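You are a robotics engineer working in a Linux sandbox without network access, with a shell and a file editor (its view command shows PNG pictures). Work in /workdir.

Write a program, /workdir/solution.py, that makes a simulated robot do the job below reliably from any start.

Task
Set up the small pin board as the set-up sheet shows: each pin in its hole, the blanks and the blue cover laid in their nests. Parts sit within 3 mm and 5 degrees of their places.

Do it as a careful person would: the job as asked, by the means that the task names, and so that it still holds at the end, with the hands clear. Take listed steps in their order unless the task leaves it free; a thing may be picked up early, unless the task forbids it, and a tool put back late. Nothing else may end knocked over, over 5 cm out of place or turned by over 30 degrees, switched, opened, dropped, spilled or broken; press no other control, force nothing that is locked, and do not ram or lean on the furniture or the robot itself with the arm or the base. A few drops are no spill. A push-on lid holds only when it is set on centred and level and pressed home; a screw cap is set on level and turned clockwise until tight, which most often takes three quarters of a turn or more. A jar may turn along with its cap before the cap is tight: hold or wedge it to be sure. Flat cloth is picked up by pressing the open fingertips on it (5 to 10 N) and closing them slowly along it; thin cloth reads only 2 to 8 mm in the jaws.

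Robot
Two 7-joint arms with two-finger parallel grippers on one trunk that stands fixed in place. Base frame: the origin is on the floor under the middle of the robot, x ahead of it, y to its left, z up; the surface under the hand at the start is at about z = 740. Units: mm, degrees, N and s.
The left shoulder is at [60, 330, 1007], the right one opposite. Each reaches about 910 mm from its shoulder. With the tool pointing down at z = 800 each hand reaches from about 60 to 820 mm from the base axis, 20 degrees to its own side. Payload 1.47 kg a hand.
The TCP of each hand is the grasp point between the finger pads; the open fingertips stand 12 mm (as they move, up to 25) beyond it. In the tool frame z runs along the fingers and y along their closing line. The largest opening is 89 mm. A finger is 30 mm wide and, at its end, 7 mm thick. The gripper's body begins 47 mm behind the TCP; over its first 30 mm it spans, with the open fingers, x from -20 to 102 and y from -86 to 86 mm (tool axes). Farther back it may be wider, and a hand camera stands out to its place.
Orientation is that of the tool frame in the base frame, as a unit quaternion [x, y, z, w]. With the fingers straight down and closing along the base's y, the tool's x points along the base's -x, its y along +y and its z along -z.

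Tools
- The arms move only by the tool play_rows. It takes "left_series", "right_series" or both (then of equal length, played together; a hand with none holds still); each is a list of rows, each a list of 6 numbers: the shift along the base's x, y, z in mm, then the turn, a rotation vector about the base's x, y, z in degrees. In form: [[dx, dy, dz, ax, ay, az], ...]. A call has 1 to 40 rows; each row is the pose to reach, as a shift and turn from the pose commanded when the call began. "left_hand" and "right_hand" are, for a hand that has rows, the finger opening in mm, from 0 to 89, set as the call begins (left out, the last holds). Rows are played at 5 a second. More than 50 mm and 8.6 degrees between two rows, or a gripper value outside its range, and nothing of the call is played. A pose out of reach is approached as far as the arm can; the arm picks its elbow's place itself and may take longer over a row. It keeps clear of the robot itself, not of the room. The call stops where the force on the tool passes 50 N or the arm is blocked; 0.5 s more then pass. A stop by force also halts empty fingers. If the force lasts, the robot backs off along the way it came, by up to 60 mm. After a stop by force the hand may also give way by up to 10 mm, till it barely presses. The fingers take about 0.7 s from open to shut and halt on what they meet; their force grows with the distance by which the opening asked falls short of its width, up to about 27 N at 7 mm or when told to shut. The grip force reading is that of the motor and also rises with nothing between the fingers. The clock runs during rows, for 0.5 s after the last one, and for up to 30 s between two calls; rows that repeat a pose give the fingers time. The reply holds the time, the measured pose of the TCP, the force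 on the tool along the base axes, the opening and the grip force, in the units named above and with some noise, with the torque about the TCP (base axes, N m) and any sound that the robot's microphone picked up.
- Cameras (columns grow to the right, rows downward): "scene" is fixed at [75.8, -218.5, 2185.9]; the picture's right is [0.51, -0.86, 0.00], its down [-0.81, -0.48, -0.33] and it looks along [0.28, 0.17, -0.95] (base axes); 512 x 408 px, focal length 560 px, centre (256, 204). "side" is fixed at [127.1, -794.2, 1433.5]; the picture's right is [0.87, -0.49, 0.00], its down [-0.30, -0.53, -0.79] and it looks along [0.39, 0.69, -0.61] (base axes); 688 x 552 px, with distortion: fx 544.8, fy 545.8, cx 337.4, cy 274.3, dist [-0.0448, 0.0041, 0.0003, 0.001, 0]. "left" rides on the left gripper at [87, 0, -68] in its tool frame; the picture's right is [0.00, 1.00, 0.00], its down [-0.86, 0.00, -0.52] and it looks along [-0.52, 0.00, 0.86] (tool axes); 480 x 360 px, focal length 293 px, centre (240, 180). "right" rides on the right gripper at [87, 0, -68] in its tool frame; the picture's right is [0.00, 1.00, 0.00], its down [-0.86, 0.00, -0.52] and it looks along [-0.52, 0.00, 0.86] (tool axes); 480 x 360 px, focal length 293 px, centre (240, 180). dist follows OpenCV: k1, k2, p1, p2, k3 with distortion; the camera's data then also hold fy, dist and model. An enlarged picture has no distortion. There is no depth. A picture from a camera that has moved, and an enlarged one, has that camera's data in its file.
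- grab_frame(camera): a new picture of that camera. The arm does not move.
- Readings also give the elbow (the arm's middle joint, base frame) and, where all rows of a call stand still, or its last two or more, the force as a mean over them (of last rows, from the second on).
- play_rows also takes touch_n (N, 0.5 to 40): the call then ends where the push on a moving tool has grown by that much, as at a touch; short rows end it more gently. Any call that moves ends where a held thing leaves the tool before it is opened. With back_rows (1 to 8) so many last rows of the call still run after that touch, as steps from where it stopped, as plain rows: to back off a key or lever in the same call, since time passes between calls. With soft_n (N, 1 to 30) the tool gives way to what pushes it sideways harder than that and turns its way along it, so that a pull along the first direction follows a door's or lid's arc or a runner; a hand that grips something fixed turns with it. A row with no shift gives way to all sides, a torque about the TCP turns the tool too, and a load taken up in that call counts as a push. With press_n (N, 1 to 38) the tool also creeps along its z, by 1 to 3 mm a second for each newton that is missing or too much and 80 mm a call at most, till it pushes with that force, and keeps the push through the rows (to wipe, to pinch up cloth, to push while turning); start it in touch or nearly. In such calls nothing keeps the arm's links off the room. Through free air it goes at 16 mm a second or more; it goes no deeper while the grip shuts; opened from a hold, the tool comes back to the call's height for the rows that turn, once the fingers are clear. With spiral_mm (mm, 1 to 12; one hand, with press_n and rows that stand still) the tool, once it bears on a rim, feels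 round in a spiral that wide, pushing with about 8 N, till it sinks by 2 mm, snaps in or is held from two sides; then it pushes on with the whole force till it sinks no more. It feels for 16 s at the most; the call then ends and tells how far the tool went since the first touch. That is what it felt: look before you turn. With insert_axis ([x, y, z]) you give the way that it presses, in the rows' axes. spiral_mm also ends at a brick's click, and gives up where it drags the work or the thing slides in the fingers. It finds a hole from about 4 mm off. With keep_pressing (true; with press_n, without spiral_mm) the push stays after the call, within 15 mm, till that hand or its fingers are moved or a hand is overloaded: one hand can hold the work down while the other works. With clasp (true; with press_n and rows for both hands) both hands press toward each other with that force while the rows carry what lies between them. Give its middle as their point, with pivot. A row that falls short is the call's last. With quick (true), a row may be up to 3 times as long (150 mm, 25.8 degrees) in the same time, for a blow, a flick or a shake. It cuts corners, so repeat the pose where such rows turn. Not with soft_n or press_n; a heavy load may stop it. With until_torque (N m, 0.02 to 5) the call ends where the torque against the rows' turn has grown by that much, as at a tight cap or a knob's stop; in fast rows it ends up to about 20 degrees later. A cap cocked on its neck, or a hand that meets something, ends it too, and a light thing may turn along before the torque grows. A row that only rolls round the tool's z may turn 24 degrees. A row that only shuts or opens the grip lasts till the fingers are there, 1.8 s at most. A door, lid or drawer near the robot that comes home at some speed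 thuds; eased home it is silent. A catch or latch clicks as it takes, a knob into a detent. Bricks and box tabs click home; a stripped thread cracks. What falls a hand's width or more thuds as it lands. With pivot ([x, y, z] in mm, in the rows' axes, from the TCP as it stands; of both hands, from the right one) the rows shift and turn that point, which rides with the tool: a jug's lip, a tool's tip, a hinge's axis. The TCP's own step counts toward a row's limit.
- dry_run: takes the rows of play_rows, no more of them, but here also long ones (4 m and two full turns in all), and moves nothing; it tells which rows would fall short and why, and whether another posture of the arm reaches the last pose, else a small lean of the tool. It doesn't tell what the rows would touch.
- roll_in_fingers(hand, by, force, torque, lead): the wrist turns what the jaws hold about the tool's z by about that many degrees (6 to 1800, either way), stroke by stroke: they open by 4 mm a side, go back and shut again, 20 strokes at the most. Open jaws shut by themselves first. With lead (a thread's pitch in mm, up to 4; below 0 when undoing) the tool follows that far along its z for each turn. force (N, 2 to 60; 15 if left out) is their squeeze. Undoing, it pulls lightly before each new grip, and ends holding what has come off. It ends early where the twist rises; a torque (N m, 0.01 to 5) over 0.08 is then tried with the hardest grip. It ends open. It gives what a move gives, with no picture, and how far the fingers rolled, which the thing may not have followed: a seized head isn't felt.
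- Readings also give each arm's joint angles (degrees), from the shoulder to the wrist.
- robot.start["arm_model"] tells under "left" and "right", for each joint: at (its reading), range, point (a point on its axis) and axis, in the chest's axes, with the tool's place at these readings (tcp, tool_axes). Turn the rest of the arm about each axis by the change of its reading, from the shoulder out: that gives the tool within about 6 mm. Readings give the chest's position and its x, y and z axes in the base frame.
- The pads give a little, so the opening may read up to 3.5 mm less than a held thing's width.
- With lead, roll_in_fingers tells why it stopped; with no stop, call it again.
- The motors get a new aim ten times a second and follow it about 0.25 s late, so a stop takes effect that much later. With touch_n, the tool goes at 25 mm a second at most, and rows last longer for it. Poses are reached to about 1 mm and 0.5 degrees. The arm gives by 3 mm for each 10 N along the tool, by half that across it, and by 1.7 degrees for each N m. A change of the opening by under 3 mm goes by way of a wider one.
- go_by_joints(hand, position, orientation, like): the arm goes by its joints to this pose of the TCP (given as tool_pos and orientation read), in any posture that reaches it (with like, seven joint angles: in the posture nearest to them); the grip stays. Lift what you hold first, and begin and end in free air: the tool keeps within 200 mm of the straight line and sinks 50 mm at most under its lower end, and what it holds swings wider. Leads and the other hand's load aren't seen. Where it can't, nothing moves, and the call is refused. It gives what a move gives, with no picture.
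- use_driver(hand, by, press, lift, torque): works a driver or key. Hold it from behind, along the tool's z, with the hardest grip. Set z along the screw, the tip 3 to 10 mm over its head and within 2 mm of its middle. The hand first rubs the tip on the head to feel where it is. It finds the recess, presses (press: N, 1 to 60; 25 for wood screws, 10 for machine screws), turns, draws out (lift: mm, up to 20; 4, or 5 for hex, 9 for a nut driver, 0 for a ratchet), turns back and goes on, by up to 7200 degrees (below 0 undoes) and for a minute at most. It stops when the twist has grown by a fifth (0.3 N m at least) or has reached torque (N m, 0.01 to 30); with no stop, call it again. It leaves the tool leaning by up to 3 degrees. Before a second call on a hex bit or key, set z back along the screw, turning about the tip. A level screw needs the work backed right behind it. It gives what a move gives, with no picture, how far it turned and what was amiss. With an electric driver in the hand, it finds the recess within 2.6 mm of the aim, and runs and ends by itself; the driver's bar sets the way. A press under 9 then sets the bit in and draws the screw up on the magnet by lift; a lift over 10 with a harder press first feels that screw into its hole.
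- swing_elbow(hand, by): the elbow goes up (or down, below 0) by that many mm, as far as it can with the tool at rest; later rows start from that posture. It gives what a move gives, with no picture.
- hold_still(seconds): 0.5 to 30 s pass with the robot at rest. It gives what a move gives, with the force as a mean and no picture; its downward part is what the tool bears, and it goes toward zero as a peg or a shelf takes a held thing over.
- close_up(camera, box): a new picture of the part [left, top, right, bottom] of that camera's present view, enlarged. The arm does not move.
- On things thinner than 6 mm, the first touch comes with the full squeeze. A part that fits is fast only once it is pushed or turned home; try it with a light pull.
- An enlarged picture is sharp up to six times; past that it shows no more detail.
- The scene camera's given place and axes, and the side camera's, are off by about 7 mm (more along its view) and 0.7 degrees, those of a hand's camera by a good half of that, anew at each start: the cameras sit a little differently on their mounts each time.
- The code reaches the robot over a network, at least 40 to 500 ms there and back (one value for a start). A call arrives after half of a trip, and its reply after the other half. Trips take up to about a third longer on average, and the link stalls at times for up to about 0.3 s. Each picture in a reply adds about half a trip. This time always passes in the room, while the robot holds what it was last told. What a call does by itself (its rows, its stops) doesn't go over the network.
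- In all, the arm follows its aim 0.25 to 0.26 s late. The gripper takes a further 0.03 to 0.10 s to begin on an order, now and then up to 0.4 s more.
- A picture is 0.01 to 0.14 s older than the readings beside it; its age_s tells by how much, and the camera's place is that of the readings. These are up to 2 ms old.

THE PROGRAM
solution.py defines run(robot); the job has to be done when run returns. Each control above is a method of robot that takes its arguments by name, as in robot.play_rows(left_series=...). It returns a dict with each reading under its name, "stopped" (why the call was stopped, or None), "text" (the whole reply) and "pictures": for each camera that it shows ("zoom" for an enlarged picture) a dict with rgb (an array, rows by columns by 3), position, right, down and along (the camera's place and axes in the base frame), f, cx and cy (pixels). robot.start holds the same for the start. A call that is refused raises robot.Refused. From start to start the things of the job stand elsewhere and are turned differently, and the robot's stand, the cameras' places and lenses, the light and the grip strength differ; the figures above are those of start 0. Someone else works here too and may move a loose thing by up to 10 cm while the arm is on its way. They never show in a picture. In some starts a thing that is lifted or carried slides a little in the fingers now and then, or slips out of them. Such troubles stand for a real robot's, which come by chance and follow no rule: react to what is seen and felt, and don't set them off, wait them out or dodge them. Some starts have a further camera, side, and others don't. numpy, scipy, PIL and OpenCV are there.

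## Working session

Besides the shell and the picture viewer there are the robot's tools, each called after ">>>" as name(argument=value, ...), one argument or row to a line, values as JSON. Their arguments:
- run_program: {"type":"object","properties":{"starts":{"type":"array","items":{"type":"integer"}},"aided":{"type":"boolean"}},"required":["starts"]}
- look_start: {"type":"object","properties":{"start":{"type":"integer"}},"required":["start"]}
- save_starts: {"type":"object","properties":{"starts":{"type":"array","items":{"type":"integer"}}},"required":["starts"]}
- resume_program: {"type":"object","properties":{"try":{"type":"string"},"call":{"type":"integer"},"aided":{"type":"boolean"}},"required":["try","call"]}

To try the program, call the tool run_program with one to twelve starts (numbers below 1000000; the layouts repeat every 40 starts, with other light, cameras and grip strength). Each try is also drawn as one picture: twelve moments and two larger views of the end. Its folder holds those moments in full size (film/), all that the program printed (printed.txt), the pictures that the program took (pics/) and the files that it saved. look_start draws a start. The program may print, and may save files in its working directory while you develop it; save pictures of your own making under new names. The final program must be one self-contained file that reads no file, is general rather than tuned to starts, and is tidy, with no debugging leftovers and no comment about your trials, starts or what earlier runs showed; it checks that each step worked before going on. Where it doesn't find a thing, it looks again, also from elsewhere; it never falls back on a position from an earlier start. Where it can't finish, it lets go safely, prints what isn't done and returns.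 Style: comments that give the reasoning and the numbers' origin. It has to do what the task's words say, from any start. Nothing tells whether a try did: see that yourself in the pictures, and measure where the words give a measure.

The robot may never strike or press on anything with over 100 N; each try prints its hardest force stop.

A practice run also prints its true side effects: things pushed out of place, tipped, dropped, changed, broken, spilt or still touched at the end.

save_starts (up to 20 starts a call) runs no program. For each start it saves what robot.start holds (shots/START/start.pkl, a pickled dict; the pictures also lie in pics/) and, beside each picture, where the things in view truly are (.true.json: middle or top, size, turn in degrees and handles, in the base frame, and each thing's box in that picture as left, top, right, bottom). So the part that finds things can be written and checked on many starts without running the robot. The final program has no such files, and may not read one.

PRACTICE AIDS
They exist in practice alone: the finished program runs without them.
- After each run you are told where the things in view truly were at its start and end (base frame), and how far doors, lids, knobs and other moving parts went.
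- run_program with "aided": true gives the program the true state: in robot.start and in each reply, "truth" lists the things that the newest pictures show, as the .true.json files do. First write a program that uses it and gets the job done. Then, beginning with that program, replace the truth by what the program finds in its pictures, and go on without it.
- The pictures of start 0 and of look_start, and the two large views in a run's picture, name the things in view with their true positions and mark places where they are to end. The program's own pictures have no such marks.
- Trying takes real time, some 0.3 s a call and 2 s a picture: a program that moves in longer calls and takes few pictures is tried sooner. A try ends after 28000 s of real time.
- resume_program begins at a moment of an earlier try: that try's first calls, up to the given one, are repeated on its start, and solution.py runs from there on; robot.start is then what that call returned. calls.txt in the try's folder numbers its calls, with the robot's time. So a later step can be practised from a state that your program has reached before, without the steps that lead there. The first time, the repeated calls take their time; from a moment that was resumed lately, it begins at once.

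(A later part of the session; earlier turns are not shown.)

View /workdir/tmp/a.png

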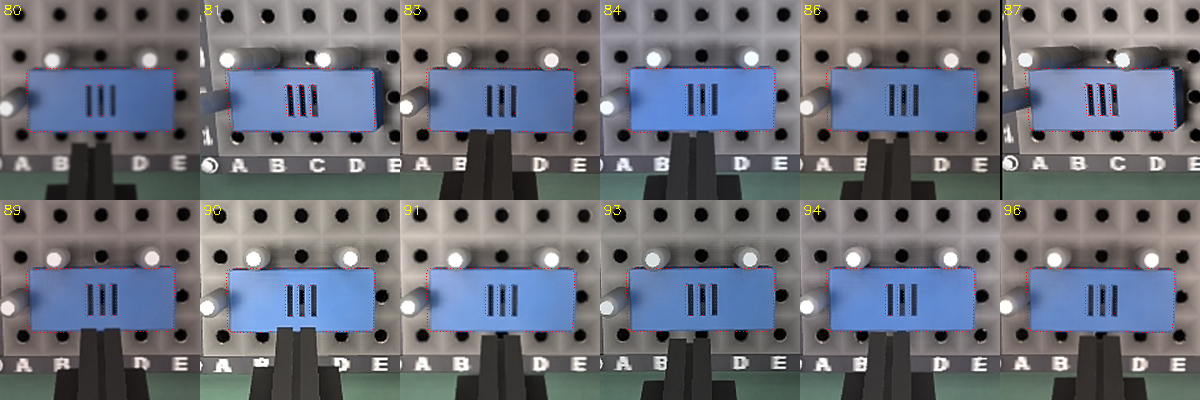

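```bash
cd /workdir && wc -l src/*.py && cat build.sh && cat tmp/dev.py && cat tmp/cov.py
```

```text
  152 src/10_base.py
   88 src/20_view.py
   93 src/30_board.py
  146 src/40_shapes.py
  348 src/50_find.py
  203 src/60_arm.py
  277 src/70_plan.py
  395 src/80_job.py
 1702 total
#!/bin/bash
cd /workdir; cat src/*.py "$@" > solution.py; python3 -m py_compile solution.py

# ---- development harness (never part of the final file)
import pickle, time, traceback
np.set_printoptions(suppress=True,precision=1,linewidth=250)
LOG=open('log.txt','w'); T0=time.time(); G={'t':0,'n':0,'truth':None}
def log(*a): print(f"{G['t']:.0f}",*a,file=LOG,flush=True)
class Spy:
    def __init__(s,r): s.r=r; s.start=r.start; s.Refused=r.Refused
    def __getattr__(s,n):
        def f(**k):
            try: r=getattr(s.r,n)(**k)
            except s.r.Refused as e: log('REFUSED',n,e); raise
            G['truth']=r.get('truth',G['truth']); G['t']=r.get('time_s',G['t'])
            if n=='dry_run':
                if 'fall short' in r['text']: log('DRY',r['text'][:300].replace('\n',' '))
                elif 'every row is in reach' not in r['text']: log('DRY?',r['text'][:300].replace('\n',' '))
            elif n in('play_rows','go_by_joints'):
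                a=k.get('hand') or ('left' if 'left_series' in k else 'right')
                o={x:y for x,y in k.items() if not x.endswith('series') and x not in('position','orientation','like','insert_axis')}
                log('   .',a[0],len(k.get(a+'_series',[])),o,np.array(r[a+'_tool_pos']),'op',r[a+'_opening'],'F',np.array(r[a+'_wrist_force']),'J',np.array(r[a+'_joint angles']).round(),'el',round(r[a+'_elbow'][2]),(r['stopped'] or '')[:90])
            return r
        return f
def _wrap(cls,name,post=None,pre=None):
    o=getattr(cls,name)
    def f(*a,**k):
        x=pre(*a,**k) if pre else None
        try: r=o(*a,**k)
        except Failed as e:
            log('FAIL in',name,e); raise
        if post: post(r,x,*a,**k)
        return r
    setattr(cls,name,staticmethod(f) if isinstance(cls.__dict__[name],staticmethod) else f)
def _dump(v,x,*a,**k):
    G['n']+=1
    pickle.dump(dict(png=cv2.imencode('.png',v.rgb)[1],f=v.f,cx=v.centre[0]+.5,cy=v.centre[1]+.5,arm=v.arm.name,p=v.tool.p,R=v.tool.R,opening=v.opening,cast=v.arm.cast,gm=(v.arm.given_mount.p,v.arm.given_mount.R),m=(v.arm.mount.p,v.arm.mount.R),truth=G['truth']),open(f"v{G['n']:03d}.pkl",'wb'))
def _true(shape,pose):
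    T=[t for t in G['truth'] or [] if shape.name in t['name']]
    if not T: return ''
    t=min(T,key=lambda t:np.linalg.norm(pose.p-t['centre'])); return f"err {pose.p-t['centre']} tilt {pose.tilt:.0f}/{t['tilt']}"
def _t(t): return f"{t.shape.name} {t.pose.p} tilt {t.pose.tilt:.0f} yaw {t.pose.yaw:.0f} m {t.merit:.2f}"
def _rec(kind,*things):
    with open('fits.pk','ab') as f: pickle.dump((G['n'],kind,[(t.shape.name,t.pose.p,t.pose.R,t.merit) for t in things]),f)
def _stock(r,x,s,views):
    log('STOCK v',G['n']-len(views)+1,G['n'],len(s.things),len(s.fixtures),f'real {time.time()-T0:.0f}'); _rec('scene',*s.besides(None))
    for t in s.things:
        if t not in x: log('  +',_t(t),_true(t.shape,t.pose))
    for t in x:
        if t not in s.things: log('  -',_t(t))
def _insp(r,x,s,arm,t,*more):
    _rec('inspect',t); log(' inspect v',G['n'],_t(t),'moved',t.pose.p-x.p,_true(t.shape,t.pose))
def _meas(r,x,arm):
    l=arm.load
    _rec('held',Thing(l.shape,arm.pose@l.pose,l.merit)); log(' held v',G['n'],f'm {l.merit:.2f} slid',l.pose.p-x.p,turn_of(l.pose.R@x.R.T),_true(l.shape,arm.pose@l.pose))
_wrap(Arm,'look',_dump)
_wrap(Job,'take_stock',_stock,lambda s,v:list(s.things))
_wrap(Job,'inspect',_insp,lambda s,a,t,*more:(_rec('expect',t),t.pose)[1])
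_wrap(Job,'measure_load',_meas,lambda a:(_rec('expect',Thing(a.load.shape,a.pose@a.load.pose)),a.load.pose)[1])
_wrap(Job,'transfer',pre=lambda s,t,w:log('MOVE',_t(t),'->',w.place.name,w.arm.name,f'cost {w.cost:.1f} op {w.opening} tilts {180-w.pick.tilt:.0f} {180-w.put.tilt:.0f} camz {w.pick.R[2,0]:.1f}'))
_wrap(Job,'shove',pre=lambda s,t,a,touch,sh:log('SHOVE',_t(t),a.name,sh))
_wrap(Job,'advance',pre=lambda s,p,l:_rec('scene',*s.besides(None)))
_wrap(Job,'survey'); _wrap(Job,'get_to_know_the_bench'); _wrap(Job,'check_the_board')
_print=print
def print(*a,**k):
    if 'file' in k: return _print(*a,**k)
    log('PRINT',*a); _print(str(a[0]).replace('Looking again: ','').replace('the ','')[:50])
def run(robot):
    j=Job(Spy(robot))
    try: j.run()
    except Exception as e: log(traceback.format_exc()); _print('CRASH',repr(e)[:80])
    if j.board: log('END',f'real {time.time()-T0:.0f} cpu {time.process_time():.0f} pics',G['n'],'board',*j.board.p.round(2),round(j.board.yaw,2))
Job.MOST_SETBACKS=5
# cov.py run : the board at the end, from the program's last four pictures, with the cover's due outline
exec(open('/workdir/tmp/off.py').read())
ims=[]
for d in sorted(glob.glob(f'/workdir/runs/{sys.argv[1]}_start*')):
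    F=fits(d); n,k,T=F[-1]; V=loadn(d,n-3,n); b=(T[0].pose.p/25).round()*25; due=Pose.flat(b[0]-64,b[1]+97,778,-90)
    t=locate(V,COVER,due); print(d.split('start')[1],(t.pose.p-due.p).round(1),round(t.pose.yaw+90,1),round(t.merit,2),end=' | ')
    ims.append(label(draw(best_view(V,due.p),COVER,due,half=75,size=200),d.split('start')[1]))
tile(ims,6)
```

```bash
cd /workdir && cat src/10_base.py src/20_view.py src/30_board.py src/40_shapes.py
```

```text
"""Set up the small pin board as its set-up sheet shows.

The board's grid of holes serves as the ruler: it calibrates both hand cameras.
Every part is then found by matching its known outline to the edges in several
pictures, is looked at again just before it is gripped, is measured in the
fingers before it is set down, and is checked where it lies.

Units are mm, degrees and N, in the robot's base frame unless said otherwise.
"""
from contextlib import suppress
from dataclasses import dataclass
from functools import cached_property, lru_cache, partial
from itertools import islice, product

import cv2
import numpy as np
from scipy.ndimage import maximum_filter
from scipy.optimize import least_squares
from scipy.spatial.transform import Rotation

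# ---------------------------------------------------------------------------
# The job
# ---------------------------------------------------------------------------

# Heights and sizes of the bench and its parts, measured on them.
TABLE_Z, BOARD_Z = 740.0, 760.0                  # the pin block and the blanks' ribs are as high as the board
PITCH, COLUMNS, ROWS = 32.0, "ABCDEFGHIJK", 7
PIN_LENGTH, PIN_RADIUS = 63.0, 8.0
SPIGOT_LENGTH, SPIGOT_RADIUS = 14.0, 5.0         # the narrow end, which goes in the hole
SEAT_Z = BOARD_Z - SPIGOT_LENGTH                 # the tip of a pin that is home
SAFE_Z = 828.0                                   # 19 mm over the seated pins, the tallest things
PAD_HALF_WIDTH = 15.3

UP = np.array([0.0, 0.0, 1.0])


class Failed(Exception):
    """A step did not work out: why, and which things are not as they seemed."""

    def __init__(self, why, *mistaken):
        super().__init__(why)
        self.mistaken = mistaken


# ---------------------------------------------------------------------------
# Geometry
# ---------------------------------------------------------------------------

def unit(v):
    return v / np.maximum(np.linalg.norm(v, axis=-1, keepdims=True), 1e-9)


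def wrap(angle, period=360.0):
    return (angle + period / 2) % period - period / 2


def bearing(v):
    return float(np.degrees(np.arctan2(v[1], v[0])))


def heading(angle):
    return np.array([np.cos(np.radians(angle)), np.sin(np.radians(angle)), 0.0])


def turn(rotvec):
    return Rotation.from_rotvec(rotvec, degrees=True).as_matrix()


def turn_of(matrix):
    return Rotation.from_matrix(matrix).as_rotvec(degrees=True)


def swing(a, b):
    """Rotation vector of the shortest turn from direction a to direction b."""
    normal = np.cross(a, b)
    return unit(normal) * np.degrees(np.arctan2(np.linalg.norm(normal), a @ b))


@dataclass(frozen=True, eq=False)
class Pose:
    """A frame: its origin p and its axes, the columns of R."""
    p: np.ndarray
    R: np.ndarray

    @staticmethod
    def flat(x, y, z, yaw=0.0):
        return Pose(np.array([x, y, z], float), turn(UP * yaw))

    def __matmul__(self, other):
        return Pose(self.out(other.p), self.R @ other.R)

    def inverse(self):
        return Pose(-self.p @ self.R, self.R.T)

    def out(self, points):
        return np.asarray(points, float) @ self.R.T + self.p

    def into(self, points):
        return (np.asarray(points, float) - self.p) @ self.R

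    def shifted(self, by):
        return Pose(self.p + by, self.R)

    @property
    def axis(self):
        return self.R[:, 2]

    @property
    def yaw(self):
        return bearing(self.R[:, 0])

    @property
    def tilt(self):
        return float(np.degrees(np.arccos(np.clip(self.axis[2], -1, 1))))


def pointing_down(yaw, lean=0.0):
    """Tool axes with the camera on the side 'yaw' and the fingers leaning to that side."""
    return turn(UP * yaw) @ np.diag([1.0, -1.0, -1.0]) @ turn([0.0, lean, 0.0])


def hole_on_board(name):
    """A hole such as 'B7' in the board's frame: x from A to K, y from 1 to 7, 0 in the middle."""
    return PITCH * np.array([COLUMNS.index(name[0]) - len(COLUMNS) // 2,
                             int(name[1]) - 1 - ROWS // 2, 0.0])


HOLES = {f"{c}{r}": hole_on_board(f"{c}{r}") for c in COLUMNS for r in range(1, ROWS + 1)}


def tip_reach(opening):
    """How far the fingertips stand beyond the TCP; they move on an arc (measured by touch)."""
    return float(np.interp(opening, [0, 16, 30, 40, 48, 56, 70, 80, 89],
                           [24.8, 25.3, 24.9, 24.1, 23.1, 21.8, 18.6, 15.5, 12.0]))


@lru_cache
def finger_boxes(opening):
    """Both fingers as boxes (low corner, high corner) in the tool frame, from their outline."""
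    y, z = opening / 2, tip_reach(opening)
    one = np.array([[(-PAD_HALF_WIDTH, y, z - 40), (PAD_HALF_WIDTH, y + 7, z)],
                    [(-9, y, z - 43), (9, y + 14, z - 7)],                # the pad's backing
                    [(-14, y + 3, z - 70), (14, y + 24, z - 40)],         # knuckle
                    [(-14, y + 24, z - 75), (14, y + 38, z - 50)],        # links, which flare out
                    [(-10, y + 38, z - 90), (10, y + 52, z - 58)]])
    return np.concatenate([one, np.sort(one * [1, -1, 1], axis=1)])


def corners(box):
    return np.array(list(product(*np.transpose(box))))


# ---------------------------------------------------------------------------
# Pictures
# ---------------------------------------------------------------------------

MATERIALS = ("steel", "blue", "colourless")
FAINT_EDGE = 4.0        # grey levels per pixel; about the grain of the cameras


class View:
    """A hand camera's picture, placed by the tool's pose and the arm's camera mount."""

    def __init__(self, picture, arm):
        self.rgb, self.f = picture["rgb"], picture["f"]
        # The camera data count from a pixel's corner, arrays from its middle.
        self.centre = np.array([picture["cx"], picture["cy"]]) - 0.5
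        self.arm, self.tool, self.opening = arm, arm.pose, arm.opening

    @property
    def camera(self):
        return self.tool @ self.arm.mount

    def project(self, points):
        q = self.camera.into(points)
        return self.f * q[..., :2] / np.maximum(q[..., 2:], 1.0) + self.centre

    def on_level(self, pixels, z):
        camera = self.camera
        rays = np.c_[(pixels - self.centre) / self.f, np.ones(len(pixels))] @ camera.R.T
        return camera.p + rays * (z - camera.p[2]) / np.minimum(rays[:, 2:], -1e-3)

    def pixels_per_mm(self, point):
        return self.f / max(self.camera.into(point)[2], 1.0)

    @cached_property
    def colours(self):
        return contrast_colours(self.rgb)

    @cached_property
    def materials(self):
        # Glare is white whatever the tint, so all colours are cut off at the same level.
        return material_map(np.minimum(self.rgb / self.arm.cast, 255 / self.arm.cast.max()))

    def shows(self, points):
        return sample(self.clear, self.project(points)) > 0.99

    @cached_property
    def clear(self):
        """1 where the picture shows the room, 0 where the fingers hide it."""
        mask = np.ones(self.rgb.shape[:2], np.float32)
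        for low, high in finger_boxes(self.opening):
            box = corners([low - 0.5, high + 0.5])
            hull = cv2.convexHull(self.project(self.tool.out(box)).round().astype(np.int32))
            cv2.fillConvexPoly(mask, hull, 0.0)
        return mask


def sample(image, pixels):
    """Interpolated image values at an array of pixel positions; 0 outside the picture."""
    flat = np.clip(pixels, -9, 9999).astype(np.float32).reshape(-1, 2)
    # remap takes two-dimensional maps with sides under 32768.
    padded = np.pad(flat, ((0, 256 - len(flat) % 256), (0, 0))).reshape(-1, 256, 2)
    values = cv2.remap(image, padded, None, cv2.INTER_LINEAR)
    return values.reshape(-1, *image.shape[2:])[:len(flat)].reshape(pixels.shape[:-1] + image.shape[2:])


def contrast_colours(rgb):
    """Brightness and two colour differences. Grey steel can be as bright as the green mat,
    so colour has to count toward an edge."""
    mix = np.float32([[0.33, 0.34, 0.33], [-1.2, 1.2, 0.0], [0.0, -0.7, 0.7]])
    return cv2.GaussianBlur(cv2.transform(rgb.astype(np.float32), mix), None, 0.7)


def ramp(value, zero, one):
    return np.clip((value - zero) / (one - zero), 0, 1)


def material_map(rgb):
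    """For each pixel, from 0 to 1, how well it passes for each of MATERIALS.

    Only colour ratios and loose limits on brightness are used, as the exposure varies.
    """
    r, g, b = cv2.split(cv2.GaussianBlur(rgb.astype(np.float32), None, 0.8) + 8)
    green, blue, light = np.log(g * g / (r * b)) / 2, np.log(b / r), (r + g + b) / 3
    neutral = ramp(green, 0.15, 0.08) * ramp(blue, 0.35, 0.2)    # the mat's green is 0.17
    glare = ramp(light, 190, 225)
    return cv2.merge([neutral * ramp(light, 35, 65), np.maximum(ramp(blue, 0.2, 0.4), glare / 2), neutral])


# ---------------------------------------------------------------------------
# The board, and the hand cameras' calibration on it
# ---------------------------------------------------------------------------

BORE_Z = BOARD_Z - 1.8      # a hole turns black below its chamfer


def hole_spots(view):
    """Pixel positions of the black spots that have the size of a hole (10 mm) at board height."""
    fine = 3
    grey = cv2.cvtColor(view.rgb, cv2.COLOR_RGB2GRAY)
    # Sheen changes the plate from dark to white, so black is judged against the surroundings.
    around = cv2.resize(cv2.medianBlur(grey, 35), None, fx=fine, fy=fine)
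    grey = cv2.resize(grey, None, fx=fine, fy=fine, interpolation=cv2.INTER_CUBIC)
    _, _, stats, middles = cv2.connectedComponentsWithStats((grey < 0.4 * around).astype(np.uint8))
    pixels = (middles + 0.5) / fine - 0.5
    camera = view.camera
    height = camera.p[2] - BORE_Z
    seen = camera.into(view.on_level(pixels, BORE_Z))
    area = stats[:, cv2.CC_STAT_AREA] * (seen[:, 2] / view.f / fine) ** 2 * seen[:, 2] / height
    steep = np.linalg.norm(seen, axis=1) < 1.45 * height     # within 46 degrees of straight down
    return pixels[(area > 35) & (area < 130) & steep & (sample(view.clear, pixels) > 0.99)]


def find_board(view):
    """The board's pose from one picture of all of it, or None. Row 1 faces the robot."""
    spots = view.on_level(hole_spots(view), BORE_Z)[:, :2]
    if len(spots) < len(HOLES) / 2:
        return None

    def phases(lattice):
        yaw, pitch = lattice
        return np.exp(2j * np.pi * spots @ turn(UP * yaw)[:2, :2] / pitch).sum(axis=0)

    # Before its calibration the camera may misjudge the scale by a few per cent.
    yaw, pitch = max(product(np.arange(-135, -45, 0.5), PITCH * np.arange(0.93, 1.07, 0.005)),
                     key=lambda lattice: np.abs(phases(lattice)).sum())
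    axes, offset = turn(UP * yaw)[:2, :2], np.angle(phases((yaw, pitch))) / (2 * np.pi)
    steps = spots @ axes / pitch - offset
    nodes = np.unique(steps.round()[np.abs(steps - steps.round()).max(axis=1) < 0.12], axis=0)
    middles = np.median(steps, axis=0).round() + list(product(range(-5, 6), repeat=2))
    inside = (np.abs(middles[:, None] - nodes) <= [len(COLUMNS) // 2, ROWS // 2]).all(axis=2).sum(axis=1)
    # The window of 11 by 7 holes must fit clearly better than one shifted by a row or column.
    if len(nodes) < len(HOLES) / 2 or np.sort(inside)[-1] < np.sort(inside)[-2] + 3:
        return None
    return Pose.flat(*axes @ (middles[inside.argmax()] + offset) * pitch, BOARD_Z, yaw)


def calibrate(views, board):
    """Fit the board's pose and the camera mounts to the holes seen; returns the board.

    The mounts are given to some 4 mm only, while a pin needs about 1 mm. Pictures with the hand
    turned different ways tell a mount's error from the board's place.
    """
    arms = list(dict.fromkeys(view.arm for view in views))
    bores = np.array(list(HOLES.values())) + UP * (BORE_Z - BOARD_Z)
    spots = [hole_spots(view) for view in views]

    def apply(x):
        for arm, error in zip(arms, x[3:].reshape(-1, 6)):
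            arm.mount = arm.given_mount @ Pose(error[:3], turn(error[3:] / 10))     # a tenth of a degree is like a mm
        return Pose.flat(x[0], x[1], BOARD_Z, x[2])

    def misfit(x, pairs):
        places = apply(x).out(bores)
        return np.concatenate([(view.project(places[index]) - pixels).ravel()
                               for view, index, pixels in pairs] + [0.05 * x[3:]])

    # A spot more than half a pitch off would be taken for the next hole. So the fit begins where
    # the first guess errs least: in the middle of the pictures, with the hand turned little.
    x = np.r_[board.p[:2], board.yaw, np.zeros(6 * len(arms))]
    for most_yaw, most_pixels, most_mm in ((50, 100, 16), (50, 300, 10), (180, 300, 8), (180, 300, 2)):
        places, pairs = apply(x).out(bores), []
        for view, pixels in zip(views, spots):
            gaps = np.linalg.norm(view.on_level(pixels, BORE_Z)[:, None] - places, axis=2)
            near = (gaps.min(axis=1) < most_mm) & (np.linalg.norm(pixels - view.centre, axis=1) < most_pixels)
            if abs(view.tool.yaw) < most_yaw:
                pairs.append((view, gaps.argmin(axis=1)[near], pixels[near]))
        fit = least_squares(misfit, x, args=(pairs,), loss="soft_l1", f_scale=0.4)
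        x = fit.x
    # Each picture with the hand turned shows some 40 holes, and a good fit leaves 0.15 pixels.
    if np.median(np.abs(fit.fun)) > 0.6 or any(len(index) < 15 for view, index, _ in pairs if abs(view.tool.yaw) > 40):
        raise Failed("the holes seen do not fit the board")
    return apply(x)


def colour_cast(views, board):
    """A camera's tint, as factors on red, green and blue: the board's plate is a plain grey."""
    plate = board.out(np.array(list(HOLES.values())) * 0.8 + [PITCH / 2, PITCH / 2, 0])
    seen = np.concatenate([sample(view.rgb, view.project(plate[view.shows(plate)])) for view in views]) + 1.0
    return np.median(seen / seen.mean(axis=1, keepdims=True), axis=0)


# ---------------------------------------------------------------------------
# Shapes of the things, from measuring them
# ---------------------------------------------------------------------------

def trace(line, step):
    """Evenly spread points on a chain of straight pieces, and its direction at each."""
    line = np.asarray(line, float)
    run = np.r_[0, np.cumsum(np.linalg.norm(np.diff(line, axis=0), axis=1))]
    at = np.linspace(0, run[-1], max(int(run[-1] / step), 8) + 1)
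    ends = np.column_stack([np.interp(at, run, column) for column in line.T])
    return (ends[1:] + ends[:-1]) / 2, unit(np.diff(ends, axis=0))


def joined(traces):
    return tuple(np.concatenate(each) for each in zip(*traces))


def rounded(length, width, radius, x=0.0, y=0.0):
    """A closed rectangle with round corners; slots and circles are its limiting cases."""
    ring = [[x, y, 0] + np.sign(heading(quarter + 45)) * [length / 2 - radius, width / 2 - radius, 0]
            + radius * heading(quarter + angle)
            for quarter in range(0, 360, 90) for angle in range(0, 91, 10)]
    return np.array(ring + ring[:1])


def circle(diameter, x=0.0, y=0.0):
    return rounded(diameter, diameter, diameter / 2, x, y)


def lattice(length, width, step):
    xs, ys = (np.linspace(-side / 2, side / 2, int(side / step) + 2) for side in (length, width))
    return np.array(list(product(xs, ys, [0.0])))


def outside(excess):
    """Distance to a box or cylinder, below 0 inside, from how far points exceed each half size."""
    return np.linalg.norm(np.maximum(excess, 0), axis=-1) + np.minimum(excess.max(axis=-1), 0)


class Plate:
    """A flat thing. Its frame is in the middle of its top face, with x along its length."""

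    long_axis = heading(0)

    def __init__(self, name, size, material="colourless", cutouts=(), rim=None):
        self.name, self.material = name, MATERIALS.index(material)
        self.length, self.width, self.height = size
        self.symmetry = 180 if rim is None else 360
        rim = rounded(self.length, self.width, 3) if rim is None else rim
        self.outline = joined(trace(line, 2.5) for line in (rim, *cutouts))
        self.skin = lattice(self.length - 12, self.width - 12, 12)
        self.hull = np.concatenate([trace(rim, 6)[0] - UP * z for z in (0, self.height)])

    def edges(self, eye):
        return self.outline

    def distance(self, points):
        half = np.array([self.length, self.width, self.height]) / 2
        return outside(np.abs(points + UP * half[2]) - half)


class Pin:
    """A nest pin. Its frame is in its middle, with z from the spigot to the domed head."""

    name, material, width, long_axis = "pin", MATERIALS.index("steel"), 2 * PIN_RADIUS, UP
    top, shoulder, tip = PIN_LENGTH / 2, SPIGOT_LENGTH - PIN_LENGTH / 2, -PIN_LENGTH / 2
    # Profiles as (radius, z) from the bottom up.
    spigot = [(0, tip), (4.3, tip), (SPIGOT_RADIUS, tip + 0.7), (SPIGOT_RADIUS, shoulder)]
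    body = [(0, shoulder), (PIN_RADIUS, shoulder), (PIN_RADIUS, top - 5), (7.0, top - 2.4), (4.7, top), (0, top)]
    face = trace(circle(9.4) + UP * top, 1.8)
    skin = np.outer(np.linspace(shoulder + 7, top - 8, 21), UP)
    rings = spigot + body + [(PIN_RADIUS, z) for z in range(-12, 24, 5)]
    hull = np.array([radius * heading(angle) + UP * z for radius, z in rings for angle in range(0, 360, 30) if radius])

    def edges(self, eye):
        """The outline as seen from eye: where the turned surface faces away from it."""
        def outline(profile):
            """The faces of the profile turn away at some angle round the axis; arcs link these."""
            line = []
            for (r0, z0), (r1, z1) in zip(profile, profile[1:]):
                cosine = (r0 + (r1 - r0) / max(z1 - z0, 1e-6) * (eye[2] - z0)) / (np.hypot(*eye[:2]) + 1e-6)
                angle = np.arccos(np.clip(cosine, -1, 1))
                line += [(r0, a, z0) for a in np.linspace(line[-1][1] if line else angle, angle, 7) if r0]
                line += [(r1, angle, z1)] if r1 else []
            r, a, z = np.transpose(line)
            toward = np.arctan2(eye[1], eye[0])
            return joined(trace(np.c_[r * np.cos(toward + side * a), r * np.sin(toward + side * a), z], 1.8)
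                          for side in (1, -1))

        lines = [outline(self.spigot), outline(self.body)]
        if eye[2] > self.top + 0.4 * np.hypot(*eye[:2]):
            lines.append(self.face)
        points, directions = joined(lines)
        # Pieces in the plane through eye and axis only link arcs; the body may hide the spigot.
        across = unit(np.cross(UP, eye))
        shown = (np.abs(points @ across) > 1.0) | (np.abs(directions @ across) > 0.9)
        if eye[2] > self.shoulder + 1:
            rays = eye - points
            passing = points + rays * (self.shoulder - points[:, 2:]) / np.maximum(rays[:, 2:], 1.0)
            shown &= (points[:, 2] > self.shoulder - 0.01) | (np.hypot(*passing.T[:2]) > PIN_RADIUS)
        return points[shown], directions[shown]

    def distance(self, points):
        r, z = np.hypot(points[..., 0], points[..., 1]), points[..., 2]
        return np.minimum(*(outside(np.stack([r - radius, z - self.top, bottom - z], axis=-1))
                            for radius, bottom in ((PIN_RADIUS, self.shoulder), (SPIGOT_RADIUS, self.tip))))


PIN = Pin()
STRIP = Plate("strip blank", (120, 48, 2), "steel", [circle(5.8, x, y) for x in (-50, 50) for y in (-14, 14)])
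NOTCHED = Plate("notched blank", (104, 48, 2), "steel", [rounded(48, 6, 3, -9)],
                rim=np.r_[rounded(104, 48, 3)[:30], [[32, -24, 0], [52, -4, 0], [52, 21, 0]]])
PIERCED = Plate("pierced blank", (128, 48, 2), "steel",
                [circle(17.6, x) for x in (-48, 48)] + [rounded(44, 4, 2, 0, y) for y in (-10, 10)])
COVER = Plate("blue cover", (110, 48, 18), "blue", [rounded(4, 24, 0.5, x) for x in (-9, 0, 9)])
PARTS = (STRIP, NOTCHED, PIERCED, COVER)

# What stays where it is, and must not be hit.
BOARD = Plate("pin board", (384, 256, 20))
BLOCK = Plate("pin block", (186, 140, 20), cutouts=[circle(11, x, y) for x in (-69, -23, 23, 69) for y in (-46, 0, 46)])
RIB = Plate("rib under a blank", (72, 24, 20))
SHEET = Plate("sheet", (430, 310, 500))      # taken as solid behind, where its stand is
SHEET_SLOPE = 62.0


@dataclass(eq=False)
class Thing:
    shape: object
    pose: Pose
    merit: float = 1.0      # how well it was seen
    moves: int = 0          # how often it has been handled
    stuck: tuple = ()       # the directions in which it did not give way to a shove

    @property
    def hull(self):
        return self.pose.out(self.shape.hull)

    def distance(self, points):
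        return self.shape.distance(self.pose.into(points))


def clearance(points, things):
    """The least distance from the points to the table and the things."""
    return min([points[:, 2].min() - TABLE_Z] + [thing.distance(points).min() for thing in things])
```

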